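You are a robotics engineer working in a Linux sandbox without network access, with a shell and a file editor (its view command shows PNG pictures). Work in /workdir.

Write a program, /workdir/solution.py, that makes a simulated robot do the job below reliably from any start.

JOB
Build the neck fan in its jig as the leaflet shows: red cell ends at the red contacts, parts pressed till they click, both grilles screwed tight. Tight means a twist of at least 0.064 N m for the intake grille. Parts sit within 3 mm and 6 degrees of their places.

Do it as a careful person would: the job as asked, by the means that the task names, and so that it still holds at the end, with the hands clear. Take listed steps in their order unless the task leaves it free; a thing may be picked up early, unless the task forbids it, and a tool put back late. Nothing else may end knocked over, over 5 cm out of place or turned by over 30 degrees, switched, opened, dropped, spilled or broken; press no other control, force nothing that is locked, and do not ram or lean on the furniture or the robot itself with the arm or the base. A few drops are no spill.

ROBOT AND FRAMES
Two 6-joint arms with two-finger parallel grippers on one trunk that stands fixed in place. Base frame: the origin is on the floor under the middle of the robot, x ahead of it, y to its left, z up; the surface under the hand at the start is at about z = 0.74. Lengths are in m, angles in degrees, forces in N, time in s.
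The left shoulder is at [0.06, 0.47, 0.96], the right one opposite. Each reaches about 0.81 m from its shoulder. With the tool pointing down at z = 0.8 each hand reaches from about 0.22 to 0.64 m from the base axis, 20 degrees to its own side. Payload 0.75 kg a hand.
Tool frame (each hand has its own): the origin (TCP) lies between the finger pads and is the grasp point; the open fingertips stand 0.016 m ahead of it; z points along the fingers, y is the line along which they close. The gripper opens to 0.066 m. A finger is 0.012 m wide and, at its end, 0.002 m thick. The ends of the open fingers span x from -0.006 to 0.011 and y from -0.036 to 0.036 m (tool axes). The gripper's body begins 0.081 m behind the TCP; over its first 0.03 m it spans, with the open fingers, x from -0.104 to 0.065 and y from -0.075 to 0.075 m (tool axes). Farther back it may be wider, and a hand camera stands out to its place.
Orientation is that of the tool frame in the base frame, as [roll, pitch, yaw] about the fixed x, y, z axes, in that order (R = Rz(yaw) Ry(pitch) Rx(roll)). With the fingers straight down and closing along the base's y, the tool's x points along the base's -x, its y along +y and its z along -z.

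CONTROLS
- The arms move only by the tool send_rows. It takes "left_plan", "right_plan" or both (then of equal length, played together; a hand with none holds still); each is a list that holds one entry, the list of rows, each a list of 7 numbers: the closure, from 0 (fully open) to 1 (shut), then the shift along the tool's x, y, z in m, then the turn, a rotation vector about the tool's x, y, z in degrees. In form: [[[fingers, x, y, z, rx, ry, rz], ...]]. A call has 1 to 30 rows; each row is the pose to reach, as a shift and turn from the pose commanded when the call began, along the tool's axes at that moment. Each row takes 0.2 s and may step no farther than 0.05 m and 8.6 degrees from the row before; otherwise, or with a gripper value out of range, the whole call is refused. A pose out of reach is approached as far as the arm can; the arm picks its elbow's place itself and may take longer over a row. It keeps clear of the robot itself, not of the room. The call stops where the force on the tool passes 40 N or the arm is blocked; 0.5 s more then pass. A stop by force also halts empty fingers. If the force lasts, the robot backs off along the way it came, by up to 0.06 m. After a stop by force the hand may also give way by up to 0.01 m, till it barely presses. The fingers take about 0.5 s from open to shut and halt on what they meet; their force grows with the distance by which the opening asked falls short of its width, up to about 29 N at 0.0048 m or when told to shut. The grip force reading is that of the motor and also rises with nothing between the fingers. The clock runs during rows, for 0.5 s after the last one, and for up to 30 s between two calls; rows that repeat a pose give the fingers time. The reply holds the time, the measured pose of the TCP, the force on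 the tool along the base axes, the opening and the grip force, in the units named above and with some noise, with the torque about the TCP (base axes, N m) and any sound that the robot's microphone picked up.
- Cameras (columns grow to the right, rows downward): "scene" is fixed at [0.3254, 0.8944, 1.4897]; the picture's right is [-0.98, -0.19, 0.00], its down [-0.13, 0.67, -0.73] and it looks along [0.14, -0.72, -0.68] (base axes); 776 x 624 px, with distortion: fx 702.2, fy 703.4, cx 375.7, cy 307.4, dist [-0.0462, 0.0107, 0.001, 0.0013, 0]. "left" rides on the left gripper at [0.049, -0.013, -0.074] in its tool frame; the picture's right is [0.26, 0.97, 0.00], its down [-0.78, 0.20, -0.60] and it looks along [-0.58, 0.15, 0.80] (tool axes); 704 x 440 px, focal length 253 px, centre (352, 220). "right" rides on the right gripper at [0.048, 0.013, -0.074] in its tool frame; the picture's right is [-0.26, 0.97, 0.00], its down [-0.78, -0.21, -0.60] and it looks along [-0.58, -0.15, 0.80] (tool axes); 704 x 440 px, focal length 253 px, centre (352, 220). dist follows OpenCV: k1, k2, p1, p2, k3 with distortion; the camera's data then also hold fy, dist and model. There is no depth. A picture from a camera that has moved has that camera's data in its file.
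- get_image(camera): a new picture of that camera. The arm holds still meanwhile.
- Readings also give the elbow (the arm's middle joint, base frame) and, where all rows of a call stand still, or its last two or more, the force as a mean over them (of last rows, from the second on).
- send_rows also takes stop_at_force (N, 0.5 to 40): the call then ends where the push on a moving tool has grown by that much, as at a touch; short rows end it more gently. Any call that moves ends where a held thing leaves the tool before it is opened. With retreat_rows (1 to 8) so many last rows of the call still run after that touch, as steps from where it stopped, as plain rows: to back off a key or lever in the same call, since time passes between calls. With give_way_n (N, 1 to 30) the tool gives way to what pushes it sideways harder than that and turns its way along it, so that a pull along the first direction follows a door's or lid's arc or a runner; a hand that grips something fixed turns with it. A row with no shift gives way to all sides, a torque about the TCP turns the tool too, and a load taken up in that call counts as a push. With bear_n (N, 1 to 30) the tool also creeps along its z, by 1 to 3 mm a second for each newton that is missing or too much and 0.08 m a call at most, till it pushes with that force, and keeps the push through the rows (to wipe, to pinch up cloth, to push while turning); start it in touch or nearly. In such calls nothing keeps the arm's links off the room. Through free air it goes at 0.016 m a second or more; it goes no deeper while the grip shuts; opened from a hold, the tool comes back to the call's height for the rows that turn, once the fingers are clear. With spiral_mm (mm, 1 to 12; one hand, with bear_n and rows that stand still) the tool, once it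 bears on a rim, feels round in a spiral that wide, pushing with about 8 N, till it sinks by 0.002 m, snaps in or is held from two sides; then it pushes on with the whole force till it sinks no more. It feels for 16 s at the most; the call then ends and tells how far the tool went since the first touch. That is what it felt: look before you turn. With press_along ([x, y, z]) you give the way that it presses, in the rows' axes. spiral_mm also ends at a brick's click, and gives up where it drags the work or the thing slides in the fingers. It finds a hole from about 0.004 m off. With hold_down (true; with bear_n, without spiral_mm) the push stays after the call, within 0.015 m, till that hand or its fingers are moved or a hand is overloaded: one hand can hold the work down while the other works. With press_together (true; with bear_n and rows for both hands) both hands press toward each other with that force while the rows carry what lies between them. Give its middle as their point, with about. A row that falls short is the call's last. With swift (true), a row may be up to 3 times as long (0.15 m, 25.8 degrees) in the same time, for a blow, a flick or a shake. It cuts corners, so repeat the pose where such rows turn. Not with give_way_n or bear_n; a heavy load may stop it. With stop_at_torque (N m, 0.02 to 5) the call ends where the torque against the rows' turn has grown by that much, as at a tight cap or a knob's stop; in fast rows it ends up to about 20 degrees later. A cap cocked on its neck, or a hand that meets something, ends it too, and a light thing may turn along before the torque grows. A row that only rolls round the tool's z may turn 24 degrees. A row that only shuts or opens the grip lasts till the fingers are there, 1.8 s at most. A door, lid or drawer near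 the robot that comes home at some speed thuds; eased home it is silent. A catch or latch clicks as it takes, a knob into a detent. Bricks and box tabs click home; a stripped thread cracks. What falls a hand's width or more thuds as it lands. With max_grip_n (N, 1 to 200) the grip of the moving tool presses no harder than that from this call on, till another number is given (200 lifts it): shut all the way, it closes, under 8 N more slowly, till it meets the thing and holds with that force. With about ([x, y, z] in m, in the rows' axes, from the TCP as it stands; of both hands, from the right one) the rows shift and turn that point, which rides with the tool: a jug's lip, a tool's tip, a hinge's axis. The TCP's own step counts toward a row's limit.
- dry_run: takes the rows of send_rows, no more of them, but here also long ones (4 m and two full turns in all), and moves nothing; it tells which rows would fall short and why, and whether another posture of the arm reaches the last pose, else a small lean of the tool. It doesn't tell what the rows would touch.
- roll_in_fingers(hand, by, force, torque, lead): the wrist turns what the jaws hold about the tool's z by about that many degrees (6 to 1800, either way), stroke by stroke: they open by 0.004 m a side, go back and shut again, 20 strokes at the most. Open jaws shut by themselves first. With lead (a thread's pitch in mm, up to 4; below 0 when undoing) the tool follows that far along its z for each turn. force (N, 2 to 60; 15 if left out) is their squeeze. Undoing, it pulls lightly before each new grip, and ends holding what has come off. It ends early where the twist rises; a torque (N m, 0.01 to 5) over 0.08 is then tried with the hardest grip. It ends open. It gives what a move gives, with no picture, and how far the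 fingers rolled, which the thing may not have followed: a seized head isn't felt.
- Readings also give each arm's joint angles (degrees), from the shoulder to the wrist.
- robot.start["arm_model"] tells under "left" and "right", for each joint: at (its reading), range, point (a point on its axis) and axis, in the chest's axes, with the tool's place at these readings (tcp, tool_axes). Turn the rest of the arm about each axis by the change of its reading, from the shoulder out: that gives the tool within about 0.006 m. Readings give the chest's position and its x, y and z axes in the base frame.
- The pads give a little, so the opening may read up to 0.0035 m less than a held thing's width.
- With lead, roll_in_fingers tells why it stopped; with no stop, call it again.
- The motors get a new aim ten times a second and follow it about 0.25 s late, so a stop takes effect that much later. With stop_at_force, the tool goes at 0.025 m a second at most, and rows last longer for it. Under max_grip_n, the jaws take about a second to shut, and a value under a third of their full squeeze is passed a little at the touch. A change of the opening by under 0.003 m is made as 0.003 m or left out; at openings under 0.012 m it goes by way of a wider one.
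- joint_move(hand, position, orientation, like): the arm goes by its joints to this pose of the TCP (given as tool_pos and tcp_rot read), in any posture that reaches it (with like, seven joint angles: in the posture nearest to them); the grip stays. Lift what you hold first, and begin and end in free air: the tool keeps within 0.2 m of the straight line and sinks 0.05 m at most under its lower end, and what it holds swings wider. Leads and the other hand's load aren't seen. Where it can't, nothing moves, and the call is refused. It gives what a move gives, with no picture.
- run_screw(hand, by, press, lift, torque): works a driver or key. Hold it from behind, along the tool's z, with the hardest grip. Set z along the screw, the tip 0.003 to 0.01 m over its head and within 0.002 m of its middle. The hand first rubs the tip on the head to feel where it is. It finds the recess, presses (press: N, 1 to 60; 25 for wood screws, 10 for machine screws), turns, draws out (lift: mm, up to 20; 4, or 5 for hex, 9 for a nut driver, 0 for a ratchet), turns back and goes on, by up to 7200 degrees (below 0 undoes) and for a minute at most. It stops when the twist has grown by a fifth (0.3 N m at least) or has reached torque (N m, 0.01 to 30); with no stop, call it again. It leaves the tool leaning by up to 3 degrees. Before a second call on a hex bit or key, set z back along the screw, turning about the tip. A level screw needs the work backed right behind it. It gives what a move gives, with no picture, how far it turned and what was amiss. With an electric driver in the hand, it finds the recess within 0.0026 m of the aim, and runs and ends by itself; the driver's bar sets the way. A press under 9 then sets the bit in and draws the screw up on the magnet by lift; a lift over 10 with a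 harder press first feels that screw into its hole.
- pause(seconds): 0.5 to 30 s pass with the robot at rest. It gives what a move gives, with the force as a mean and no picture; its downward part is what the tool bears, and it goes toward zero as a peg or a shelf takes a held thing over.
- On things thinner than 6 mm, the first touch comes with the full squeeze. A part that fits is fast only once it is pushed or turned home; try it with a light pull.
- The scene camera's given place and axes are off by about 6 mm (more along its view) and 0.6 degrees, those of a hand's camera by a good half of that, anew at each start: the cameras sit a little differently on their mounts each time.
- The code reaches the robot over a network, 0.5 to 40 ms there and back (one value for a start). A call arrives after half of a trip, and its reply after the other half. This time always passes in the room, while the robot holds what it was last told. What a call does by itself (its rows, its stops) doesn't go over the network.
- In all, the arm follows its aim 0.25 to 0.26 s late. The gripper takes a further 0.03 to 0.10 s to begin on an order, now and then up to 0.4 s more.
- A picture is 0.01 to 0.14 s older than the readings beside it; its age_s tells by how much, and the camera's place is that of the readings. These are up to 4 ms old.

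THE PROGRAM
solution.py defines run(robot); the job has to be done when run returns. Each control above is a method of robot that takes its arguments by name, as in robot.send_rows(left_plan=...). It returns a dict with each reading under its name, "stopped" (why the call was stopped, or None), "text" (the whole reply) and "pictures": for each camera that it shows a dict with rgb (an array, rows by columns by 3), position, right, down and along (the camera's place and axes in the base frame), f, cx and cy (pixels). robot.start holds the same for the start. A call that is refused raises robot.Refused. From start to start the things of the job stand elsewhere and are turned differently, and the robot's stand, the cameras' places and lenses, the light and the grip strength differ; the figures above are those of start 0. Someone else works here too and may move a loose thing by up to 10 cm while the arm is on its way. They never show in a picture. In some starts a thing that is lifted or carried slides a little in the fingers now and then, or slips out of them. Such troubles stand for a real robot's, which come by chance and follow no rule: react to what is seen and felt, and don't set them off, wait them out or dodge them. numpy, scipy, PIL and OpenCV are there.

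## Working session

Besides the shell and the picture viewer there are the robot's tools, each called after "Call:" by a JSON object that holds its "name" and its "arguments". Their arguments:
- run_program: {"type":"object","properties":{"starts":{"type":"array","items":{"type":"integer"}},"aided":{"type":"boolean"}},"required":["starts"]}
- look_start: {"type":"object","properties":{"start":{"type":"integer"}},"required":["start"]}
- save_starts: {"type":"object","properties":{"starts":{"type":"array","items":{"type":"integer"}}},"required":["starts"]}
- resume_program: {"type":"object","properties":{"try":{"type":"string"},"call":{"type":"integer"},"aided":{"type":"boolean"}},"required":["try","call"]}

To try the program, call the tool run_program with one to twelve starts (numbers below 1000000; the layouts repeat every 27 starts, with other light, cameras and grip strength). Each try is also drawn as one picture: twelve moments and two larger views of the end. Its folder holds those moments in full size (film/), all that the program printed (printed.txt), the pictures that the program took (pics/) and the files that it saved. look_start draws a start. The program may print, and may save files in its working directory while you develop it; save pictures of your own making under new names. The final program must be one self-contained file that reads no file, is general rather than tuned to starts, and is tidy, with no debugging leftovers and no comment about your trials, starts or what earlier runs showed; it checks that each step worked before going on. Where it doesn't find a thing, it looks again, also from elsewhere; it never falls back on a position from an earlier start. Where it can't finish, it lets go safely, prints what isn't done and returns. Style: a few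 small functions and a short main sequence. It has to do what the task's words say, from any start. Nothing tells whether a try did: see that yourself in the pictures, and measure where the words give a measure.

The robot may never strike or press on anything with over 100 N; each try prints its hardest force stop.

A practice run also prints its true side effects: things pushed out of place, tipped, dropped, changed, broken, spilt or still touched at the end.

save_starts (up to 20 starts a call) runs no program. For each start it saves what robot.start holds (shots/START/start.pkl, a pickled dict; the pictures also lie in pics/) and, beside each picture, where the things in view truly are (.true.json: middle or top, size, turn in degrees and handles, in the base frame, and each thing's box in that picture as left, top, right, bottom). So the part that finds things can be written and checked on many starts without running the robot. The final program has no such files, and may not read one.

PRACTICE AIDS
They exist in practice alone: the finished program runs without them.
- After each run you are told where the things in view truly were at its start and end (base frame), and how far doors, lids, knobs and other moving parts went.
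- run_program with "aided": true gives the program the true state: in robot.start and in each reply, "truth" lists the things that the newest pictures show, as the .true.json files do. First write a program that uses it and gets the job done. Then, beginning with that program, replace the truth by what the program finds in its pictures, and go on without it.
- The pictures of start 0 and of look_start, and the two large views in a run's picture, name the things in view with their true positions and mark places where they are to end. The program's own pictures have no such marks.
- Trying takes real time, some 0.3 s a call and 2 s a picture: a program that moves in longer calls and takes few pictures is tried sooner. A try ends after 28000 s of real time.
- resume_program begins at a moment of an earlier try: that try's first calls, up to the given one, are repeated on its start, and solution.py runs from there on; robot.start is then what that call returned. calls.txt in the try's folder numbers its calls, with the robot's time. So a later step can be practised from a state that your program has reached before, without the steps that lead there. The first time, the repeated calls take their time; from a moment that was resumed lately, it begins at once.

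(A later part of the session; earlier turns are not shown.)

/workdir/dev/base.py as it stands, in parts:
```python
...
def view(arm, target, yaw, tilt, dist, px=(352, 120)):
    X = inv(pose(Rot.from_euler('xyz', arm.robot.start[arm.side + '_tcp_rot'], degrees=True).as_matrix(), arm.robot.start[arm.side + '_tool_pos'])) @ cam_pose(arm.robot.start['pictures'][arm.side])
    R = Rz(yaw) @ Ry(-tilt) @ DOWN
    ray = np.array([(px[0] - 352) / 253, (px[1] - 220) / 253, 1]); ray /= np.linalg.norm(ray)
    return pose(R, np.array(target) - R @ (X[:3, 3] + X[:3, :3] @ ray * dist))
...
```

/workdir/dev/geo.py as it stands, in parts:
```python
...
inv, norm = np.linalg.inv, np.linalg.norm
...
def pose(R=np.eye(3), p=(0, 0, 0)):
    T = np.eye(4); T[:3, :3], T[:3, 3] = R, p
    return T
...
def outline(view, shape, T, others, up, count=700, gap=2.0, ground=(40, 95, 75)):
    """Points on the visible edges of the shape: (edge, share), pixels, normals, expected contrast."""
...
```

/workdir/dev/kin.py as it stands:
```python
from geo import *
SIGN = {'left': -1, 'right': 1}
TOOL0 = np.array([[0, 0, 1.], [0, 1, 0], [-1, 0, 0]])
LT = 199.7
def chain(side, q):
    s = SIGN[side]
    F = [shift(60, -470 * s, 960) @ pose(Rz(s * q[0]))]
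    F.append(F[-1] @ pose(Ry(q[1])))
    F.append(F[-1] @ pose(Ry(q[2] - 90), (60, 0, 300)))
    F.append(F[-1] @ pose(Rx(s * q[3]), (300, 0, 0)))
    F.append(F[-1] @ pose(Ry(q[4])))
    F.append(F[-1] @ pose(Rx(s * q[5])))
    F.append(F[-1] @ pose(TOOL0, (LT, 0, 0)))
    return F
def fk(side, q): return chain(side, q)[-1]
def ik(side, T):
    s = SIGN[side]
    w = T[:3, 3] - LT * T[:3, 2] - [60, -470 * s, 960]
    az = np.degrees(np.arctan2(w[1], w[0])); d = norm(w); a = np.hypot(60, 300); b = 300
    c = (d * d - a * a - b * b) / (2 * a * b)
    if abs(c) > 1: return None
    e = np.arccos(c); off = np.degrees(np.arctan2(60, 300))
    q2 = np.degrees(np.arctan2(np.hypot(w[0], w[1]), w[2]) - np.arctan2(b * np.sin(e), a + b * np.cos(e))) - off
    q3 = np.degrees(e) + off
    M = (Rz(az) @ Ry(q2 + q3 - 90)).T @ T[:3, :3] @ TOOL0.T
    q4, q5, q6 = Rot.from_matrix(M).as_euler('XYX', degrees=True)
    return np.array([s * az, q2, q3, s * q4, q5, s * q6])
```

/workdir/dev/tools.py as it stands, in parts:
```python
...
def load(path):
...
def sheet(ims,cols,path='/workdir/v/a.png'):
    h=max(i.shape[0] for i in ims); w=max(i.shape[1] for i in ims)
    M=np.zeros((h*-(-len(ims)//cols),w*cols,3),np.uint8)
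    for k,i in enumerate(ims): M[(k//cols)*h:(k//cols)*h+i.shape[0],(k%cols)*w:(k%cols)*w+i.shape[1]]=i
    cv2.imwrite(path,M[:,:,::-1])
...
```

View /workdir/v/a.png

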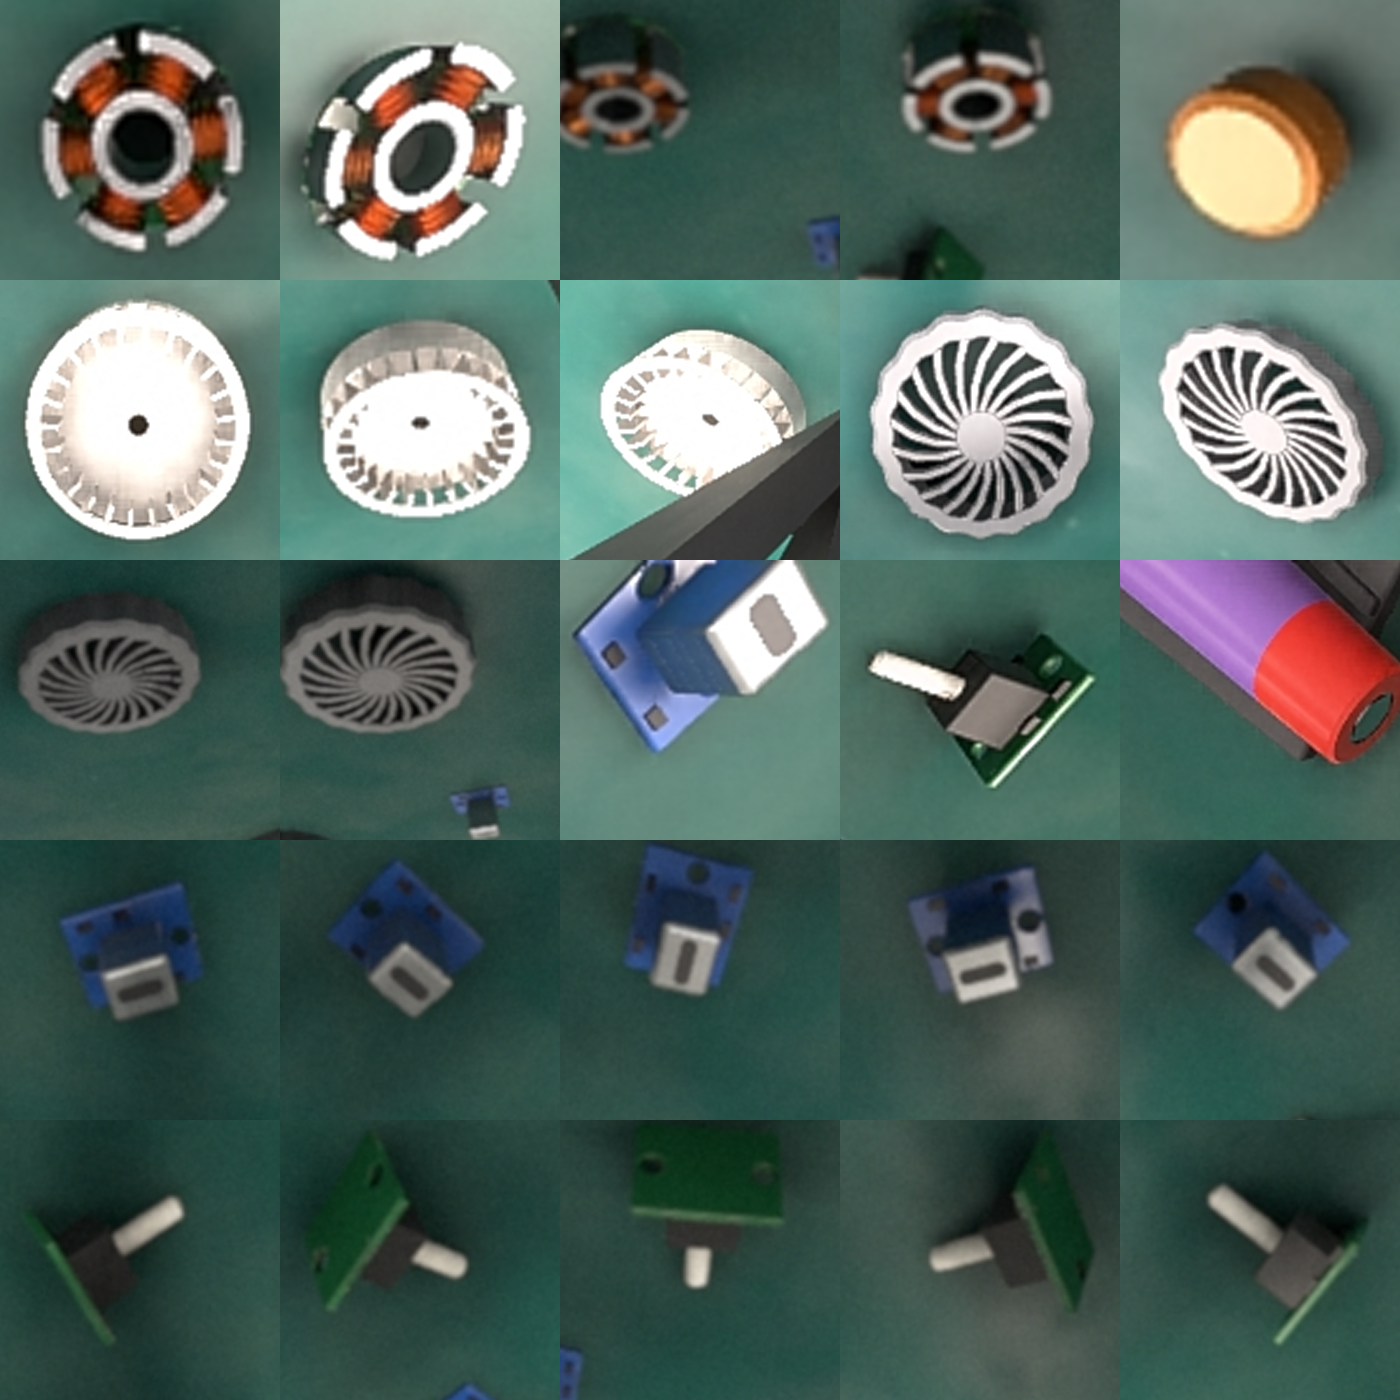

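```bash
mkdir -p /workdir/src; cd /workdir/src; cat > a_geo.py <<'E'
"""Builds the neck fan in its jig. Lengths are in mm and angles in degrees; z = 0 is the table top.

Parts are found by fitting small 3D models to the edges in the hand cameras' pictures. The jig
serves as the calibration target for both arms, and the fingertips for the cameras' mounts.
"""
import itertools

import cv2
import numpy as np
from numpy.linalg import inv, norm
from scipy.spatial.transform import Rotation


# ---------------------------------------------------------------- poses

def shift(x=0, y=0, z=0):
    T = np.eye(4)
    T[:3, 3] = x, y, z
    return T


def turn(axis, angle):
    """The turn about axis 0, 1 or 2; for an array of angles, an array of poses."""
    angle, i, j = np.radians(angle), (axis + 1) % 3, (axis + 2) % 3
    T = np.tile(np.eye(4), np.shape(angle) + (1, 1))
    T[..., i, i] = T[..., j, j] = np.cos(angle)
    T[..., j, i], T[..., i, j] = np.sin(angle), -np.sin(angle)
    return T


def to_twist(T):
    return np.r_[T[:3, 3], Rotation.from_matrix(T[:3, :3]).as_rotvec(degrees=True)]


def from_twist(v):
    T = shift(*v[:3])
    T[:3, :3] = Rotation.from_rotvec(v[3:], degrees=True).as_matrix()
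    return T


def apply(T, points):
    return np.asarray(points) @ np.swapaxes(T[..., :3, :3], -1, -2) + (T[:3, 3] if T.ndim == 2 else T[..., None, :3, 3])


def unit(v):
    return v / (norm(v, axis=-1, keepdims=True) + 1e-12)


def heading(T):
    return np.degrees(np.arctan2(T[1, 0], T[0, 0]))


# ---------------------------------------------------------------- shapes

class Shape:
    """Coloured triangles and their edges, each edge with the normals on its two sides."""

    def __init__(self, faces, colours, edges, sides, sharp):
        self.faces, self.colours, self.edges, self.sides, self.sharp = faces, colours, edges, sides, sharp

    def __add__(self, other):
        return Shape(*(np.concatenate(pair) for pair in zip(vars(self).values(), vars(other).values())))

    def __radd__(self, zero):
        return self

    def at(self, T):
        return Shape(apply(T, self.faces), self.colours, apply(T, self.edges), self.sides @ T[:3, :3].T, self.sharp)

    def only_edges(self, keep):
        return Shape(self.faces, self.colours, self.edges[keep], self.sides[keep], self.sharp[keep])


def loft(rings, colour):
    """The skin over a row of closed rings, with one colour in all or one for each band."""
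    A = np.asarray(rings, float)
    B, (m, n) = np.roll(A, -1, 1), A.shape[:2]
    colour = np.broadcast_to(np.reshape(colour, (-1, 1, 3)).astype(float), (m - 1, n, 3))
    normal = unit(np.cross(B[1:] - A[:-1], A[1:] - B[:-1]))
    padded = np.concatenate([-normal[:1], normal, -normal[-1:]])
    faces = np.concatenate([np.stack([A[:-1], B[:-1], B[1:]], 2), np.stack([A[:-1], B[1:], A[1:]], 2)]).reshape(-1, 3, 3)
    edges = np.concatenate([np.stack([A, B], 2), np.stack([A[:-1], A[1:]], 2)]).reshape(-1, 2, 3)
    sides = np.concatenate([np.stack([padded[:-1], padded[1:]], 2),
                            np.stack([np.roll(normal, 1, 1), normal], 2)]).reshape(-1, 2, 3)
    sharp = (sides[:, 0] * sides[:, 1]).sum(1) < 0.75
    sharp[n:(m - 1) * n] |= (colour[1:] != colour[:-1]).any(2).ravel()
    solid = norm(np.cross(faces[:, 1] - faces[:, 0], faces[:, 2] - faces[:, 0]), axis=1) > 1e-6
    shape = Shape(faces[solid], np.concatenate([colour, colour]).reshape(-1, 3)[solid], edges, sides, sharp)
    return shape.only_edges(norm(edges[:, 1] - edges[:, 0], axis=1) > 1e-6)


def stack(levels, colour):
    """The skin over a row of (outline, height)."""
    return loft([np.c_[outline, np.full(len(outline), z)] for outline, z in levels], colour)


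def arc(r, start=0, end=345, n=24, x=0, y=0):
    a = np.radians(np.linspace(start, end, n))
    return np.c_[x + r * np.cos(a), y + r * np.sin(a)]


def oblong(dx, dy, x=0, y=0):
    return np.array([[1, -1], [1, 1], [-1, 1], [-1, -1]]) * [dx / 2, dy / 2] + [x, y]


def lathe(profile, colour, x=0, y=0, n=24):
    return stack([(arc(r, 0, 360 - 360 / n, n, x, y), z) for r, z in profile], colour)


def prism(outline, low, high, colour):
    middle = 0 * outline + outline.mean(0)
    return stack([(middle, low), (outline, low), (outline, high), (middle, high)], colour)


def patch(outline, z, colour):
    """A flat mark that faces up."""
    return stack([(outline, z + 0.05), (0 * outline + outline.mean(0), z + 0.05)], colour)
E
cat > c_vision.py <<'E'


# ---------------------------------------------------------------- fitting shapes to pictures

class View:
    """A picture, evened out in brightness, with the camera's pose as the arm's model gives it."""

    def __init__(self, picture, pose, hand):
        rgb = picture['rgb'].astype(np.float32)
        green = rgb[..., 1][rgb[..., 1] > 1.25 * rgb[..., 0] + 5]
        self.rgb = rgb * (np.clip(TABLE[1] / np.median(green), 0.7, 1.5) if green.size > 5000 else 1)
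        self.f, self.centre = picture['f'], np.array([picture['cx'], picture['cy']]) - 0.5
        self.size, self.pose, self.hand = np.array(rgb.shape[1::-1]), pose, hand

    def project(self, points):
        return points[..., :2] / points[..., 2:] * self.f + self.centre

    def rays(self, uv):
        return np.concatenate([(uv - self.centre) / self.f, np.ones_like(uv[..., :1])], -1)

    def colours(self, uv):
        return cv2.remap(self.rgb, uv.astype(np.float32), None, cv2.INTER_LINEAR, borderMode=cv2.BORDER_REPLICATE)


def cast(view, scene, uv):
    """Depth and shaded colour that the scene (in the camera's frame) gives at these pixels."""
    A, B, C = scene.faces.transpose(1, 0, 2)
    volume, corners = (A * np.cross(B, C)).sum(1), view.project(scene.faces)
    aside = (corners.max(1) < uv.min(0)).any(1) | (corners.min(1) > uv.max(0)).any(1)
    ahead = scene.faces[:, :, 2] > 0
    front = np.flatnonzero((volume < 0) & ahead.any(1) & ~(aside & ahead.all(1)))
    A, B, C, volume = A[front], B[front], C[front], volume[front]
    walls = [np.cross(P, Q).T.astype(np.float32) for P, Q in ((A, B), (B, C), (C, A))]
    shade = 0.55 + 0.45 * np.clip(unit(np.cross(B - A, C - A)) @ view.pose[2, :3], -0.3, 1)
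    paint = np.r_[scene.colours[front] * shade[:, None], [TABLE]]
    rays, depth, face = view.rays(uv).astype(np.float32), np.full(len(uv), 2000.), np.full(len(uv), -1)
    for k in range(0, len(uv), 512):
        a, b, c = (rays[k:k + 512] @ wall for wall in walls)
        i, j = np.nonzero(np.maximum(np.maximum(a, b), c) <= 0)
        t = volume[j] / (a[i, j] + b[i, j] + c[i, j] - 1e-12)
        order = np.argsort(-t)
        depth[k + i[order]], face[k + i[order]] = t[order], j[order]
    return depth, paint[face]


def visible_edges(view, shape, T, others, count):
    """Points on the edges that the shape shows at T: own coordinates, pixels, normals, contrasts."""
    seen = shape.at(T)
    facing = (seen.sides * seen.edges[:, :1]).sum(2) < 0
    live = np.flatnonzero(np.where(seen.sharp, facing.any(1), facing[:, 0] != facing[:, 1]))
    a, b = shape.edges[live, 0], shape.edges[live, 1]
    length = norm(b - a, axis=1) * view.f / np.maximum(norm(seen.edges[live].mean(1), axis=1), 30)
    total = np.cumsum(length)
    marks = np.arange(0, total[-1], max(1.0, total[-1] / count))
    k = np.searchsorted(total, marks)
    own = a[k] + (b - a)[k] * ((total[k] - marks) / length[k])[:, None]
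    points = apply(T, own)
    uv = view.project(points)
    normal = unit((view.project(apply(T, own + 0.01 * unit(b - a)[k])) - uv)[:, ::-1] * [1, -1])
    ok = (points[:, 2] > 15) & (uv > 3).all(1) & (uv < view.size - 4).all(1)
    own, z, uv, normal = own[ok], points[ok, 2], uv[ok], normal[ok]
    if not ok.any():
        return own, uv, normal, own
    depth, paint = cast(view, seen + others if others else seen, np.r_[uv, uv + normal, uv - normal])
    depth, (_, outer, inner) = depth.reshape(3, -1), paint.reshape(3, -1, 3)
    ok = (depth[0] > z - 0.4) & (depth[1:].min(0) > z - 6) & (norm(outer - inner, axis=1) > 25)
    return own[ok], uv[ok], normal[ok], (outer - inner)[ok]


def colour_steps(view, uv, normal, contrast, reach):
    """Places and strengths of the steps along the normals whose colours change the expected way."""
    s = np.arange(-reach - 1, reach + 1.1, 0.5)
    grid, side = uv[:, None] + s[:, None] * normal[:, None], normal[:, None, ::-1] * [1, -1]
    line = sum(view.colours(grid + k * side) for k in (-1, 0, 1)) / 3
    slope = line[:, 3:] - line[:, :-3]
    along = (slope * unit(contrast)[:, None]).sum(2)
    power = along - 0.5 * np.sqrt(np.maximum((slope ** 2).sum(2) - along ** 2, 0))
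    a, b, c = power[:, :-2], power[:, 1:-1], power[:, 2:]
    peak = (b >= a) & (b > c) & (b > 5)
    strength = np.where(peak, b, 0)
    where = s[2:-3] + 0.25 + np.where(peak, 0.25 * (c - a) / (2 * b - a - c + 1e-6), 0)
    return where, strength / (strength.max(1, keepdims=True) + 20)


def nearest_step(where, strength, at, sigma):
    weight = strength ** 2 * np.exp(-0.5 * ((where - at[:, None]) / sigma) ** 2)
    total = weight.sum(1) + 1e-9
    return (weight * where).sum(1) / total - at, total / (total + 0.06)


def fit(view, shape, frame, spread, others=None, reaches=(8, 3), count=400, start=np.eye(4)):
    """Moves the shape from the given frame (world) until its edges meet those of the picture.

    spread holds the doubt in each of the frame's six freedoms. Returns the shape's new frame,
    the share of its edges that were met, and the information matrix of the result.
    """
    origin, move = inv(view.pose) @ frame, start
    others = sum(S for S in (view.hand, others and others.at(inv(view.pose))) if S)
    info = prior = np.diag(1 / np.square(spread))
    for reach in reaches:
        own, uv, normal, contrast = visible_edges(view, shape, origin @ move, others, count)
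        if len(own) < 12:
            return frame @ move, 0, prior
        where, strength = colour_steps(view, uv, normal, contrast, reach)
        trust = np.minimum(norm(contrast, axis=1) / 120, 1)
        for sigma in np.geomspace(reach / 2, max(reach / 8, 0.6), 8):
            T = origin @ move
            points = apply(T, own)
            miss, met = nearest_step(where, strength, ((view.project(points) - uv) * normal).sum(1), sigma)
            pull = np.c_[normal, -(normal * points[:, :2]).sum(1) / points[:, 2]] * view.f / points[:, 2:] @ T[:3, :3]
            J = np.c_[pull, np.radians(np.cross(own, pull))]
            W = J.T * met * trust / sigma ** 2 * min(0.5, 100 / len(own))
            info = W @ J + prior
            move = move @ from_twist(np.linalg.solve(info, W @ miss - prior @ to_twist(move)))
    return frame @ move, (met * trust).sum() / trust.sum(), info
E
cd ../dev; cat > parts1.py <<'E'
import sys,pickle
for f in ('a_geo','c_vision'): exec(open(f'/workdir/src/{f}.py').read())
np.set_printoptions(precision=2, suppress=True, linewidth=170)
TABLE=(45,100,82)
BLUE,FOAM,PLATE,RED,BRASS=(175,200,225),(75,70,66),(205,190,180),(220,50,45),(170,140,40)
STEEL,SHINE,DARK,WHITE,COPPER=(150,165,180),(215,210,205),(30,32,32),(240,235,228),(170,70,25)
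GREY,ORANGE,PURPLE,NAVY,GREEN=(150,148,150),(250,160,60),(150,90,200),(45,80,165),(20,90,35)
def pod(inset):
    return np.r_[arc(31-inset,85.2,274.8,19),arc(21-inset,-85.2,85.2,13,x=120)]
def bend(section,x,half,colour,n=21):
    return loft([[(x+r*np.cos(a),r*np.sin(a),z) for r,z in section] for a in np.radians(np.linspace(-half,half,n))],colour)
def jig_shape():
    one=stack([(pod(0),15.6),(pod(0),16.9),(pod(2.4),16.9),(pod(1.2),19.9),(pod(4.2),19.9),(pod(4.2),11.3),(0*pod(0)+[50,0],11.3)],BLUE)
    one+=prism(oblong(2.2,12,102),11.3,24,RED)+prism(oblong(2.2,12,33.75),11.3,24,STEEL)
    one+=lathe([(3.45,11.3),(3.45,21),(1.9,21),(1.9,36),(1.25,41.4),(0,41.4)],[BRASS,BRASS,STEEL,SHINE,SHINE],n=12)
    for s in (1,-1):
        one+=sum(prism(oblong(4,2.6,x,s*10.9),11.3,20.3,BLUE) for x in (43.9,91.9))
        one+=lathe([(3,11.3),(3,16.1),(1.3,16.1),(1.3,20.5),(0,20.5)],BLUE,118.8,s*8.8,12)
    band=bend([(78.2,15.6),(54,15.6),(54,22.5),(78.2,22.5)],119.6,71,BLUE)
    band+=sum(lathe([(3,22.5),(3,28),(0,28)],BLUE,170.2,y,12) for y in (42.5,-42.5))
    plate,foam=oblong(263.8,249.1,83),oblong(245.8,211.4,83)
    base=stack([(plate,0),(plate,8),(foam,8),(foam,16),(oblong(223,189,83),11),(oblong(0,0,83),11)],[PLATE,PLATE,FOAM,FOAM,FOAM])
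    return one.at(shift(y=66))+one.at(shift(y=-66))+band+base
def finger_shape(opening):
    tip=[(8.45,0,16.4),(8.45,0.6,16.4),(-2,0.6,16.4),(-2,0,16.4)]
    rings=[[(36,7,-62),(38,42,-62),(-15,42,-62),(-29,7,-62)],[(23,4.9,-36),(18.5,24.7,-36),(-12,24.7,-36),(-20.2,4.9,-36)],tip,[np.mean(tip,0)]*4]
    rings=np.array(rings)+[0,opening/2+0.15,0]
    pair=loft(rings,DARK)+loft(rings[:,::-1]*[1,-1,1],DARK)
    return pair.only_edges(pair.edges[:,:,2].max(1)>0)
JIG=jig_shape()
MOUNT={'left':shift(48.5,-13,-74)@turn(2,75.17)@turn(0,-36.63),'right':shift(48.5,13,-74)@turn(2,104.83)@turn(0,-36.63)}
def motor(P): return lathe([(0,0),(11,0),(11,P['h']),(P['r1'],P['h']),(P['r1'],P['h']-.5),(P['r2'],P['h2']-.5),(P['r2'],P['h2']),(P['r3'],P['h2']),(P['r3'],0.1),(0,0.1)],[DARK,(60,70,65),SHINE,COPPER,COPPER,COPPER,SHINE,DARK,DARK])
def impeller(P): return lathe([(0,0),(P['r0'],0),(P['r0'],P['h0']),(22,P['h']-1.5),(22,P['h']),(P['r1'],P['h']),(P['r1'],P['h2']),(P['r3'],P['h2']),(0,P['h2'])],[WHITE]*7+[DARK],n=32)
def grille(P): return lathe([(0,0),(P['r0'],0),(P['r0'],P['h0']),(23.6,P['h0']),(23.6,P['h']),(P['r1'],P['h']),(P['r2'],P['h']),(0,P['h'])],[GREY]*5+[(70,75,75),GREY],n=32)
def button(P): return lathe([(0,0),(7,0),(7,P['h0']),(P['r1'],P['h']),(0,P['h'])],ORANGE)
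def board(P,colour):
    S=prism(oblong(P['bx'],23),0,P['t'],colour)
    for y in (1,-1):
        H=patch(arc(P['hr'],0,330,12,0,y*P['hy']),0,DARK); S+=H.at(shift(z=P['t']))+H.at(turn(1,180))
    return S
def charge(P): return board(P,NAVY)+prism(oblong(P['sx'],P['sy']),P['t'],P['h'],[SHINE,(70,90,125),SHINE])+patch(oblong(P['ox'],P['oy']),P['h'],(80,80,80))
def switch(P): return board(P,GREEN)+prism(oblong(P['sx'],P['sy']),P['t'],P['h0'],(45,42,42))+lathe([(P['r'],P['h0']),(P['r'],P['h']),(0,P['h'])],WHITE,n=12)
def cell(P): return lathe([(0,-32.5),(P['r'],-32.5),(P['r'],P['red']),(P['r'],P['e']),(P['r2'],P['e']),(0,P['e'])],[STEEL,PURPLE,RED,RED,STEEL]).at(shift(z=9)@turn(1,90))
def cover(P,kind):
    S=stack([(0*pod(0)+[50,0],0),(pod(P['i0']),0),(pod(P['i0']),P['h0']),(pod(P['i1']),P['h']),(0*pod(0)+[50,0],P['h'])],BLUE)
    S+=patch(arc(P['hr'],0,348.75,32,P['hx']),P['h'],(50,75,75))
    S+=sum(patch(oblong(P['vx'],P['vy'],P['v0']+k*P['vp']),P['h'],(70,70,70)) for k in range(9))
    return S+patch(oblong(P['sx'],P['sy'],P['s0']) if kind=='socket' else arc(P['br'],x=P['b0']),P['h'],DARK)
def pad(P):
    def rim(r,half): return arc(r,-half,half,17,-66)
    rows=[rim(P['ri'],P['ai']),rim((P['ri']+P['ro'])/2,P['am']),rim(P['ro'],P['ao'])]
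    return loft([[(*o,0),(*m,0),(*i,0),(*i,P['h']),(*m,P['h']),(*o,P['h'])] for i,m,o in zip(*rows)],GREY)
E
cat > q1.py <<'E'
from parts1 import *
import kin, json
def loadlog(path):
    out=[]
    for e in pickle.load(open(path,'rb')):
        if e['kind']=='pic': out.append(e)
    return out
def tool(side,q,th):
    return shift(z=-740)@shift(400,0,740)@from_twist(th[6:12])@shift(-400,0,-740)@kin.fk(side,q+th[:6])@from_twist(th[12:18])
def overlay(view,items,sc=2,crop=None,others=None):
    im=cv2.resize(view.rgb.clip(0,255).astype(np.uint8),None,fx=sc,fy=sc,interpolation=cv2.INTER_CUBIC)
    for shape,T in items:
        oth=sum(S for S in (view.hand if shape is not view.hand else None, others and others.at(inv(view.pose))) if S)
        own,uv,n,con=visible_edges(view,shape,inv(view.pose)@T,oth,int(600))
        if len(own)==0: continue
        miss,met=nearest_step(*colour_steps(view,uv,n,con,3),np.zeros(len(uv)),0.6)
        for u,w in zip(uv,met): cv2.circle(im,tuple(np.round(((u+0.5)*sc-0.5)*16).astype(int)),12,(255,255,0) if w>0.5 else (255,0,255),-1,cv2.LINE_AA,4)
    if crop is not None:
        x,y,w,h=crop; x0=int(np.clip(x-w//2,0,view.size[0]-w)); y0=int(np.clip(y-h//2,0,view.size[1]-h))
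        im=im[int(y0*sc):int((y0+h)*sc),int(x0*sc):int((x0+w)*sc)]
    return im
from tools import sheet
if __name__=='__main__':
  D={}
  for run,s,J in (('005_start8',8,shift(403-83.5,120,0)),('007_start17',17,shift(453-83.5,70,0))):
    E=loadlog(f'/workdir/runs/{run}/log.pkl'); st=pickle.load(open(f'/workdir/shots/{s}/start.pkl','rb'))
    for side in ('left','right'):
        v=View(st['pictures'][side],turn(0,180)@MOUNT[side],None)
        X,q,_=fit(v,finger_shape(66),turn(0,180),[3,3,3,.2,.2,.2],reaches=(30,10,4,3)); M=inv(X)@v.pose
        th=np.zeros(18); cov=np.diag(np.square([1,1.5,1.5,2,2,2, 2,2,2,.2,.2,.2, .5,.5,.5,.2,.2,.2]))
        print(run,side,'fingers',q,to_twist(M@inv(MOUNT[side])))
        for rep in range(2):
          for i,e in enumerate(E):
            if e['side']!=side or e['tag'] in('other','finger'): continue
            f=lambda th:inv(tool(side,e['qr'],th)@M)@J
            T=f(th); H=np.array([to_twist(inv(T)@f(th+1e-3*d)) for d in np.eye(18)]).T*1e3
            v=View(e['pic'],tool(side,e['qr'],th)@M,finger_shape(e['w']*1000).at(inv(M)))
            e['view']=v
            if rep: continue
            sp=np.sqrt(np.diag(H@cov@H.T))
            X,q,info=fit(v,JIG,J,sp*1.5+[1,1,1,.3,.3,.3],reaches=(30,12,5,3) if sp[:3].max()>3 else (8,3),count=900)
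            r=to_twist(inv(J)@X)
            print(i,e['tag'],'%.2f'%q,r,np.sqrt(np.diag(inv(info))))
            if q>0.5:
                R=4*inv(info)+np.diag(np.square([.3,.3,.3,.1,.1,.1])); K=cov@H.T@inv(H@cov@H.T+R); th=th+K@r; cov=cov-K@H@cov
        print(th)
    D[s]=E
  pickle.dump({s:[(e['view'].pose,e['view'].hand and vars(e['view'].hand)) if 'view' in e else None for e in E] for s,E in D.items()},open('cams.pkl','wb'))
E
time python q1.py
```

```text
005_start8 left fingers 0.8451188614337668 [ 2.7   0.33  0.93  0.28  0.28 -0.42]
0 shell 0.90 [ 5.94 14.13 -2.68  2.63 -0.39 -1.71] [0.12 0.11 0.27 0.17 0.14 0.07]
1 shell 0.89 [-0.61  0.61  0.1   0.44  0.34 -0.06] [0.12 0.13 0.29 0.15 0.14 0.06]
2 shell 0.87 [-0.65 -1.32  0.39  0.03  0.2  -0.01] [0.11 0.12 0.25 0.14 0.14 0.07]
3 shell 0.88 [-0.42 -0.31  0.19 -0.12  0.19 -0.17] [0.11 0.11 0.28 0.14 0.14 0.05]
4 shell 0.89 [ 1.14 -0.63  0.71 -0.19 -0.06  0.  ] [0.11 0.09 0.22 0.15 0.15 0.06]
5 shell-0.08_0.07 0.85 [ 0.63  1.85 -0.39  0.29 -0.11  0.19] [0.08 0.07 0.15 0.08 0.1  0.05]
6 shell-0.08_0.07 0.86 [-0.94  0.56 -0.56  0.23  0.14 -0.01] [0.09 0.09 0.19 0.09 0.11 0.05]
7 shell-0.08_0.07 0.89 [ 0.46 -0.05  0.22 -0.09 -0.01  0.22] [0.12 0.11 0.32 0.17 0.13 0.07]
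8 shell0.03_0.06 0.83 [ 0.21  0.44  0.21  0.06 -0.01  0.01] [0.09 0.11 0.27 0.08 0.12 0.05]
9 shell0.03_0.06 0.85 [ 0.38 -0.5   0.71 -0.17 -0.04 -0.02] [0.08 0.1  0.15 0.07 0.07 0.04]
10 shell0.03_0.06 0.84 [ 0.12 -0.01 -0.3  -0.22 -0.08 -0.06] [0.11 0.09 0.27 0.17 0.09 0.06]
11 shell0.09_0.00 0.85 [-0.01  0.5  -0.55 -0.07  0.08 -0.01] [0.07 0.08 0.18 0.1  0.1  0.05]
12 shell0.09_0.00 0.83 [ 0.16  0.36 -0.89 -0.13 -0.08 -0.03] [0.06 0.15 0.34 0.08 0.12 0.05]
13 shell0.09_0.00 0.86 [-0.03 -0.07  0.75  0.18  0.03 -0.05] [0.09 0.11 0.21 0.15 0.09 0.07]
14 shell0.03_-0.06 0.85 [ 0.41  0.06 -0.24 -0.04 -0.06 -0.01] [0.09 0.08 0.16 0.08 0.1  0.05]
15 shell0.03_-0.06 0.80 [-0.31  0.46 -0.24 -0.11 -0.05 -0.14] [0.09 0.11 0.21 0.08 0.12 0.06]
16 shell0.03_-0.06 0.85 [ 0.21  0.39 -0.49  0.15  0.03 -0.1 ] [0.11 0.09 0.19 0.12 0.07 0.06]
17 shell-0.08_-0.07 0.88 [-0.16  0.22 -0.23  0.05  0.11  0.07] [0.07 0.08 0.14 0.08 0.11 0.05]
18 shell-0.08_-0.07 0.86 [ 0.19  0.26 -0.02 -0.07 -0.13 -0.05] [0.07 0.08 0.16 0.09 0.09 0.04]
19 shell-0.08_-0.07 0.88 [ 0.22  0.21  0.08  0.11 -0.06 -0.07] [0.1  0.1  0.33 0.17 0.1  0.06]
20 socket cover 0.81 [ 0.13 -0.04  0.27 -0.1   0.04  0.07] [0.17 0.36 0.75 0.25 0.2  0.12]
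21 socket cover 0.81 [ 0.64 -0.33  0.94 -0.24 -0.03  0.08] [0.12 0.31 0.36 0.11 0.12 0.09]
22 socket cover 0.82 [ 0.08  0.33  1.14  0.13 -0.01  0.  ] [0.64 0.12 0.75 0.33 0.25 0.05]
23 button cover 0.77 [-0.05 -0.98  0.03 -0.15  0.23 -0.22] [0.54 0.9  1.1  0.36 0.29 0.26]
24 button cover 0.78 [ 0.04 -0.3   0.56 -0.26  0.   -0.06] [0.15 0.71 0.47 0.11 0.15 0.12]
25 button cover 0.00 [0. 0. 0. 0. 0. 0.] [1.35 1.3  1.54 0.42 0.4  0.35]
26 cells 0.74 [-0.73 -0.02  0.16 -0.18 -0.25  0.01] [0.67 0.56 0.85 0.29 0.18 0.17]
27 cells 0.78 [-0.63 -0.3  -0.14 -0.   -0.09 -0.07] [0.38 0.44 0.28 0.1  0.09 0.11]
28 cells 0.68 [-1.92  0.76  1.4  -0.11 -0.41  0.1 ] [0.53 0.26 0.54 0.3  0.33 0.19]
29 switch 0.77 [ 0.2  -0.24  0.3  -0.13  0.05 -0.01] [0.36 0.53 0.33 0.1  0.11 0.13]
30 switch 0.74 [ 0.5   0.42  0.1   0.07 -0.05  0.11] [0.16 0.32 0.23 0.1  0.13 0.12]
31 switch 0.73 [-0.   -0.48  1.01 -0.35 -0.12  0.07] [1.29 0.51 0.78 0.34 0.3  0.2 ]
[-0.12 -0.32 -0.38  1.64 -1.16  0.88 -5.92  2.81 -1.56 -0.31  0.42  0.32  0.    0.07 -0.15 -0.07  0.02 -0.01]
005_start8 right fingers 0.8997280609601048 [ 2.26  2.52 -4.05 -0.02 -0.14 -0.04]
32 motor 0.21 [-13.91  14.66  -2.74  -0.68   3.19   1.78] [2.62 3.19 2.41 1.42 0.56 0.46]
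33 motor 0.68 [-16.29  11.53   6.69   1.57  -1.13   3.29] [0.36 0.96 0.47 0.13 0.13 0.13]
34 button 0.04 [-0.    0.35  0.47 -0.06  0.1  -0.05] [3.36 3.29 2.53 0.79 0.52 0.62]
35 button 0.66 [-0.04  1.12  0.56 -0.02 -0.09  0.22] [0.37 0.92 0.38 0.11 0.12 0.17]
36 impeller 0.67 [-0.04 -0.47  3.22  1.32 -0.1  -0.01] [2.7  1.44 1.41 0.64 0.54 0.47]
37 impeller 0.73 [ 1.37 -0.93  0.39  0.01  0.01 -0.17] [0.15 0.49 0.24 0.1  0.1  0.12]
38 grille 0.00 [0. 0. 0. 0. 0. 0.] [2.51 2.62 3.23 0.62 0.63 0.53]
39 grille 0.69 [ 0.25 -0.19  1.1   0.13 -0.01 -0.19] [0.21 1.04 0.4  0.1  0.11 0.17]
40 pad 0.86 [ 1.55 -0.06  1.07  0.78  0.41  0.1 ] [0.69 1.01 1.73 0.48 0.42 0.28]
41 pad 0.78 [ 0.68 -0.08  0.76 -0.14 -0.07 -0.17] [0.14 0.65 0.54 0.12 0.17 0.12]
[-0.34  0.02 -0.22  0.36  2.13  2.9   2.81  0.89  0.75  0.06  0.22  0.17  0.18 -0.16 -0.    0.17  0.08  0.03]
007_start17 left fingers 0.9034814271597864 [ 2.16  5.2   2.18 -0.17 -0.15 -0.05]
0 shell 0.90 [ 4.54 13.5  -0.32  2.51 -0.12 -2.94] [0.11 0.12 0.24 0.14 0.12 0.07]
1 shell 0.88 [-1.43  1.35 -1.28  0.7   0.5   0.01] [0.1  0.12 0.22 0.11 0.11 0.05]
2 shell 0.89 [-0.51  0.42  0.73 -0.1   0.49 -0.13] [0.1  0.11 0.23 0.11 0.12 0.06]
3 shell 0.87 [ 0.65  0.88 -0.55  0.21  0.04  0.26] [0.15 0.1  0.19 0.09 0.1  0.07]
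[-0.1  -0.09  0.09  1.81 -1.66  2.56 -3.88  4.11  0.66 -0.19 -0.04  0.08  0.1   0.29  0.06 -0.05 -0.16 -0.03]
007_start17 right fingers 0.8710375442468749 [-0.86 -0.88  1.76 -0.12 -0.13 -0.01]
11 shell 0.80 [ 0.96  0.29  1.91  0.62  2.71 -4.96] [0.14 0.11 0.22 0.11 0.12 0.08]
12 shell 0.83 [ 0.5  -0.51  0.19 -0.1   0.22 -0.03] [0.1  0.15 0.23 0.1  0.12 0.07]
13 shell 0.78 [-0.91  0.4   0.66  0.11  0.1   0.09] [0.12 0.11 0.18 0.09 0.1  0.06]
21 switch 0.00 [0. 0. 0. 0. 0. 0.] [2.5  2.07 2.07 0.65 0.64 0.45]
22 charge 0.00 [0. 0. 0. 0. 0. 0.] [2.6  2.13 2.22 0.65 0.65 0.45]
23 switch 0.72 [-0.01 -0.22  1.38  0.42 -0.2  -0.01] [2.34 0.5  0.95 0.46 0.43 0.27]
24 charge 0.70 [-0.01 -0.2   1.34  0.38 -0.24  0.02] [2.42 0.83 1.09 0.48 0.36 0.27]
25 switch 0.68 [-0.16  0.15  0.29  0.19  0.22  0.22] [0.3  0.5  0.48 0.16 0.15 0.15]
26 charge 0.60 [ 0.29 -0.44  0.21  0.41  0.35  0.31] [0.64 0.75 0.6  0.28 0.18 0.24]
27 switch 0.65 [-0.77  0.21  0.33  0.19  0.14  0.15] [0.15 0.53 0.22 0.1  0.11 0.12]
28 charge 0.64 [-0.49  1.21  0.22  0.17  0.12  0.13] [0.17 0.53 0.21 0.11 0.09 0.14]
29 switch 0.65 [-0.4  -1.06 -0.22 -0.15  0.12  0.09] [0.3  0.42 0.28 0.13 0.2  0.25]
30 charge 0.68 [ 0.39  1.72  1.13  0.31 -0.11 -0.  ] [0.26 0.37 0.31 0.2  0.15 0.22]
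31 switch 0.71 [ 0.75 -0.78  1.49  0.2   0.14 -0.  ] [0.43 0.35 0.55 0.35 0.29 0.24]
32 charge 0.67 [ 1.36  0.38  1.44  0.42 -0.24 -0.22] [0.45 0.47 0.43 0.32 0.24 0.22]
33 motor 0.55 [-0.02 -0.75  0.65  0.38 -0.06  0.04] [1.18 1.12 0.62 0.35 0.29 0.38]
34 grille 0.54 [-0.   -0.16 -0.02  0.17 -0.12  0.01] [2.12 1.35 1.12 0.38 0.4  0.41]
35 motor 0.53 [-0.53 -1.27 -0.5  -0.27  0.28  0.21] [0.24 1.18 0.33 0.15 0.17 0.18]
36 grille 0.44 [ 0.21 -0.63 -0.94 -0.19  0.04 -0.05] [0.39 1.18 0.37 0.16 0.13 0.28]
37 impeller 0.54 [-0.13 -0.12  0.3   0.16 -0.13  0.13] [0.3  0.78 0.35 0.18 0.1  0.16]
38 impeller 0.00 [0. 0. 0. 0. 0. 0.] [1.39 1.54 1.53 0.44 0.43 0.4 ]
[ 0.9   0.1  -0.07 -1.97 -1.23 -3.83 -2.63 -0.72 -0.3  -0.04 -0.14 -0.14 -0.15 -0.01 -0.03 -0.03 -0.15 -0.04]
real	0m4.179s
user	0m5.980s
sys	0m0.849s
```

```bash
cd /workdir/dev; cat > q2.py <<'E'
from q1 import *
import glob
def bundle(obs, build, P, free, reaches=(4,3,3), psig=1.5):
    """obs: list of [view, frame0, spread, others, move]"""
    P=dict(P); P0=dict(P); nf=len(free)
    for reach in reaches:
        S=build(P); dS=[(build({**P,k:P[k]+0.01}).edges-S.edges)/0.01 for k in free]
        data=[]
        for view,F,sp,oth,move in obs:
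            T=inv(view.pose)@F@move
            others=sum(X for X in (view.hand, oth and oth.at(inv(view.pose))) if X)
            own,uv,n,con=visible_edges(view,S,T,others,900)
            if len(own)==0: data.append(None); continue
            a,b=S.edges[:,0],S.edges[:,1]; d=b-a
            t=np.clip(((own[:,None]-a)*d).sum(2)/(d*d).sum(1),0,1); k=norm(a+t[...,None]*d-own[:,None],axis=2).argmin(1); t=t[np.arange(len(k)),k][:,None]
            dX=np.array([D[k,0]*(1-t)+D[k,1]*t for D in dS]).reshape(nf,len(k),3)
            data.append((own,dX,uv,n,*colour_steps(view,uv,n,con,reach),np.minimum(norm(con,axis=1)/120,1)))
        dp=np.zeros(nf); off=np.array([P[k]-P0[k] for k in free])
        for sigma in np.geomspace(reach/2,0.6,6):
            N=nf+6*len(obs); H=np.zeros((N,N)); g=np.zeros(N); ms=[];ws=[]
            H[:nf,:nf]=np.eye(nf)/psig**2; g[:nf]=-(dp+off)/psig**2
            for i,(o,d) in enumerate(zip(obs,data)):
                view,F,sp,oth,move=o; ii=nf+6*i+np.arange(6); pr=1/np.square(sp); H[ii,ii]+=pr; g[ii]-=pr*to_twist(move)
                if d is None: continue
                own,dX,uv,n,where,st,trust=d; own=own+np.tensordot(dp,dX,1); T=inv(view.pose)@F@move; Q=apply(T,own)
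                miss,w=nearest_step(where,st,((view.project(Q)-uv)*n).sum(1),sigma)
                pull=np.c_[n,-(n*Q[:,:2]).sum(1)/Q[:,2]]*view.f/Q[:,2:]@T[:3,:3]
                J=np.c_[(dX*pull).sum(2).T,pull,np.radians(np.cross(own,pull))]; idx=np.r_[np.arange(nf),ii]
                W=J.T*w*trust/sigma**2*0.5; H[np.ix_(idx,idx)]+=W@J; g[idx]+=W@miss; ms.append(miss); ws.append(w)
            x=np.linalg.solve(H,g); dp+=x[:nf]
            for i,o in enumerate(obs): o[4]=o[4]@from_twist(x[nf+6*i:nf+6*i+6])
        for k,d in zip(free,dp): P[k]+=d
    m=np.concatenate(ms); w=np.concatenate(ws); sd=np.sqrt(np.diag(inv(H)))
    print('inl %.2f rms %.2f'%(w.mean(),np.sqrt((w*m*m).sum()/w.sum())),' '.join('%s=%.2f(%.2f)'%(k,P[k],s) for k,s in zip(free,sd)))
    return P
def dataset():
    cams=pickle.load(open('cams.pkl','rb')); out={}
    for run,s in (('005_start8',8),('007_start17',17)):
        E=loadlog(f'/workdir/runs/{run}/log.pkl'); V={}
        for i,(e,c) in enumerate(zip(E,cams[s])):
            if c: V[i]=View(e['pic'],c[0],Shape(**c[1]))
        things={}
        for f in glob.glob(f'/workdir/shots/{s}/pics/*.true.json'):
            for t in json.load(open(f))['things']: things[t['name'],tuple(t['centre'])]=t
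        out[s]=(V,list(things.values()))
    return out
def frame(t):
    c=np.array(t['centre'])*1000; F=shift(c[0],c[1],0)@turn(2,t['yaw']+90); n=t['name']
    if 'cover' in n: F=F@shift(-55)
    if 'pad' in n: F=F@shift(17.5)
    if 'cell' in n: F=F@shift(z=c[2]-740-9)
    if 'switch' in n: F=shift(c[0],c[1],c[2]-740)@turn(2,t['yaw']+90)@turn(1,SW*108)@shift(z=-13)
    return F
SW=1
MODELS={'blower motor':(motor,dict(h=9.5,h2=10,r1=9.2,r2=5.2,r3=3.7)),'white impeller':(impeller,dict(r0=22,h0=10,h=19,r1=20,h2=13,r3=2.2)),
'intake grille':(grille,dict(r0=23,h0=5,h=10,r1=19,r2=5)),'orange button':(button,dict(h0=9,h=10,r1=6)),
'charge board':(charge,dict(bx=19,t=1.6,hr=1.8,hy=8.8,sx=8,sy=10,h=16,ox=2.5,oy=7)),'switch board':(switch,dict(bx=19,t=1.6,hr=1.8,hy=8.8,sx=10,sy=10,h0=11,r=2,h=26)),
'purple cell':(cell,dict(r=9,red=20,e=32.5,r2=4)),
'socket cover':(lambda P:cover(P,'socket'),dict(i0=0,h0=17,i1=1,h=19,hr=19,hx=0,vx=2.5,vy=22,v0=44,vp=6,sx=6,sy=11,s0=119)),
'button cover':(lambda P:cover(P,'button'),dict(i0=0,h0=17,i1=1,h=19,hr=19,hx=0,vx=2.5,vy=22,v0=44,vp=6,br=4,b0=119)),
'neck pad':(pad,dict(ri=54,ro=78,ai=66,am=60,ao=70,h=14))}
if __name__=='__main__':
    D=dataset(); ims=[]
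    for name in sys.argv[1:]:
        name=[k for k in MODELS if name in k][0]; build,P=MODELS[name]; obs=[]
        for s,(V,things) in D.items():
            for t in things:
                if t['name']!=name: continue
                for i,v in V.items():
                    F=frame(t); c=apply(inv(v.pose),np.array(t['centre'])*1000-[0,0,740]); uv=v.project(c)
                    if c[2]<20 or norm(c)>(260 if 'cover' in name or 'pad' in name else 170) or not (20<uv[0]<684 and 10<uv[1]<260): continue
                    sp=[4,4,.7,.3,.3,5] if 'switch' not in name and 'cell' not in name else [3,3,3,5,5,5]
                    X,q,_=fit(v,build(P),F,sp,reaches=(16,8,4))
                    print(s,i,'%.2f'%q,to_twist(inv(F)@X),end=' | ')
                    if q>0.45: obs.append([v,F,sp,None,inv(F)@X])
        print(); print(name,len(obs)); P=bundle(obs,build,P,list(P),(6,4,3,3))
        big='cover' in name or 'pad' in name
        for v,F,sp,o,m in obs[:(3 if big else 5)]:
            uv=v.project(apply(inv(v.pose)@F@m,[55 if 'cover' in name else 0,0,8])); w=340 if big else 150 if 'cell' in name else 120 if 'grille' in name or 'impel' in name else 90
            ims.append(overlay(v,[(build(P),F@m)],(466 if big else 280)/w,(*uv,w,int(w*0.7) if big else w)))
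    sheet(ims,3 if big else 5)
E
python q2.py motor impeller grille orange charge switch cell | cut -c1-700
```

```text
8 32 0.82 [ 0.97 -2.04  2.79  0.17  0.06 -2.59] | 8 33 0.77 [ 1.57 -1.05  2.24 -0.14  0.26 -0.03] | 8 34 0.75 [ 1.93 -0.65  3.18 -0.1   0.43 -0.88] | 8 37 0.69 [ 0.56  0.5   2.47 -0.33 -0.21  1.73] | 17 22 0.00 [ 1.77  1.1   0.06 -0.    0.   -0.07] | 17 23 0.71 [-1.   -1.57  1.87  0.36 -0.12 -0.22] | 17 24 0.64 [-1.84 -1.44  2.12  0.18 -0.26 -0.2 ] | 17 29 0.72 [-0.99 -0.34  1.53  0.05 -0.39 -0.83] | 17 30 0.00 [0. 0. 0. 0. 0. 0.] | 17 31 0.79 [ 0.39 -0.7   0.2   0.05 -0.14  2.25] | 17 33 0.71 [ 0.54 -1.09  1.09  0.25  0.32 -1.2 ] | 17 35 0.78 [ 0.19  0.72  1.27 -0.33  0.17  0.39] | 17 37 0.67 [ 0.77 -0.39  1.1  -0.17  0.28  0.53] | 
blower motor 11
inl 0.78 rms 0.41 h=8.02(0.07) h2=7.94(0.07) r1=9.34(0.01) r2=5.57(0.01) r3=3.73(0.02)
8 36 0.58 [ 0.89  1.45  1.05 -0.16  0.42  1.96] | 8 37 0.55 [-0.04  1.08  0.51 -0.33 -0.28  0.25] | 17 35 0.76 [ 0.41 -2.9  -1.57 -0.49  0.29 -0.19] | 17 37 0.03 [-1.91 -4.59 -0.03  0.04 -0.05 -0.66] | 17 38 0.03 [ 1.2  -1.11  0.39 -0.03  0.02  0.84] | 
white impeller 3
inl 0.78 rms 0.40 r0=21.70(0.07) h0=8.37(1.39) h=18.42(0.18) r1=19.13(0.04) h2=15.96(0.24) r3=0.89(0.12)
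8 38 0.80 [ 1.29  0.48  0.59 -0.08  0.03  0.44] | 8 39 0.78 [0.4  0.24 0.47 0.08 0.09 0.63] | 17 26 0.60 [ 0.37 -1.1  -0.37 -0.08 -0.06  1.56] | 17 32 0.61 [-0.24 -1.74  0.06 -0.09 -0.13 -1.94] | 17 34 0.72 [-0.89 -0.62 -0.02 -0.06  0.32  0.52] | 17 35 0.53 [ 0.5  -0.58 -0.06  0.31  0.25 -0.31] | 17 36 0.65 [-0.69 -0.98 -0.86  0.17 -0.17  0.58] | 
intake grille 7
inl 0.66 rms 0.62 r0=23.50(0.07) h0=7.56(0.35) h=9.02(0.13) r1=19.11(0.02) r2=5.51(0.03)
8 32 0.75 [-1.22 -1.4   1.37  0.1  -0.14  0.55] | 8 34 0.72 [-0.26 -0.99  1.55  0.21 -0.1   4.85] | 8 35 0.72 [-0.5  -0.74  1.39  0.12  0.12  5.12] | 
orange button 3
inl 0.82 rms 0.34 h0=7.80(0.31) h=8.61(0.26) r1=7.26(0.04)
17 21 0.62 [ 0.27  0.32  0.55 -0.08  0.02  0.04] | 17 22 0.51 [ 0.74  0.41  1.54 -0.18 -0.26 -0.24] | 17 23 0.60 [ 1.08  0.94  1.83 -0.1  -0.12 -0.05] | 17 24 0.46 [ 0.73  0.07  1.43  0.01 -0.24 -0.62] | 17 25 0.65 [ 0.81  0.96  0.88 -0.17  0.21 -0.04] | 17 26 0.57 [-0.15  1.    1.11 -0.15  0.01 -0.41] | 17 27 0.50 [ 0.47  1.19  0.77 -0.12  0.01  0.12] | 17 28 0.56 [ 0.19  0.94  1.35  0.19 -0.18 -0.24] | 17 30 0.55 [ 0.48 -0.16  1.6  -0.12  0.04 -0.13] | 17 32 0.60 [ 0.57 -0.36  1.81 -0.08 -0.1  -0.29] | 17 34 0.60 [-1.3  -0.15  1.4  -0.16  0.27 -0.21] | 
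charge board 11
inl 0.69 rms 0.44 bx=19.17(0.05) t=1.41(0.08) hr=1.78(0.03) hy=8.85(0.04) sx=9.28(0.03) sy=11.33(0.04) h=15.75(0.09) ox=2.55(0.05) oy=7.95(0.09)
8 27 0.12 [-0.2  -0.72  0.96  1.19 -0.97 -0.51] | 8 30 0.19 [-0.66 -0.69  2.29 -1.63  7.2  -0.79] | 17 21 0.11 [ 0.89 -1.14  1.47 -6.32  0.64 -0.48] | 17 22 0.18 [ 0.33 -2.83  0.05  1.11 -8.88 -1.44] | 17 23 0.17 [ 0.8   1.44  4.95 -2.02  0.05 -1.13] | 17 25 0.16 [-2.7  -0.1   3.26  0.01  8.91  1.46] | 17 26 0.09 [ 0.68 -0.46 -0.32  1.38 -1.16 -1.64] | 17 27 0.14 [-0.15 -0.43  7.45 -1.08 -5.06 -0.1 ] | 17 28 0.15 [-3.21 -1.03  3.27  1.63 -0.36  1.  ] | 17 29 0.14 [-0.43  0.69  0.24 -1.53 -7.63  4.01] | 17 30 0.14 [-2.93 -4.57 -3.67 -4.72  2.75  6.92] | 17 31 0.14 [-3.15  4.91  1.49  2.6  -6.42  1.08] | 17 32 0.24 [-2.31 -4.52  0.34  5.21 -6.89 -5.26] | 17 33 0.19 [-2.    0.39  0.29 -9.37  1.
switch board 0Traceback (most recent call last):
  File "/workdir/dev/q2.py", line 76, in <module>
    print(); print(name,len(obs)); P=bundle(obs,build,P,list(P),(6,4,3,3))
                                     ~~~~~~^^^^^^^^^^^^^^^^^^^^^^^^^^^^^^^
  File "/workdir/dev/q2.py", line 33, in bundle
    m=np.concatenate(ms); w=np.concatenate(ws); sd=np.sqrt(np.diag(inv(H)))
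ValueError: need at least one array to concatenate
```

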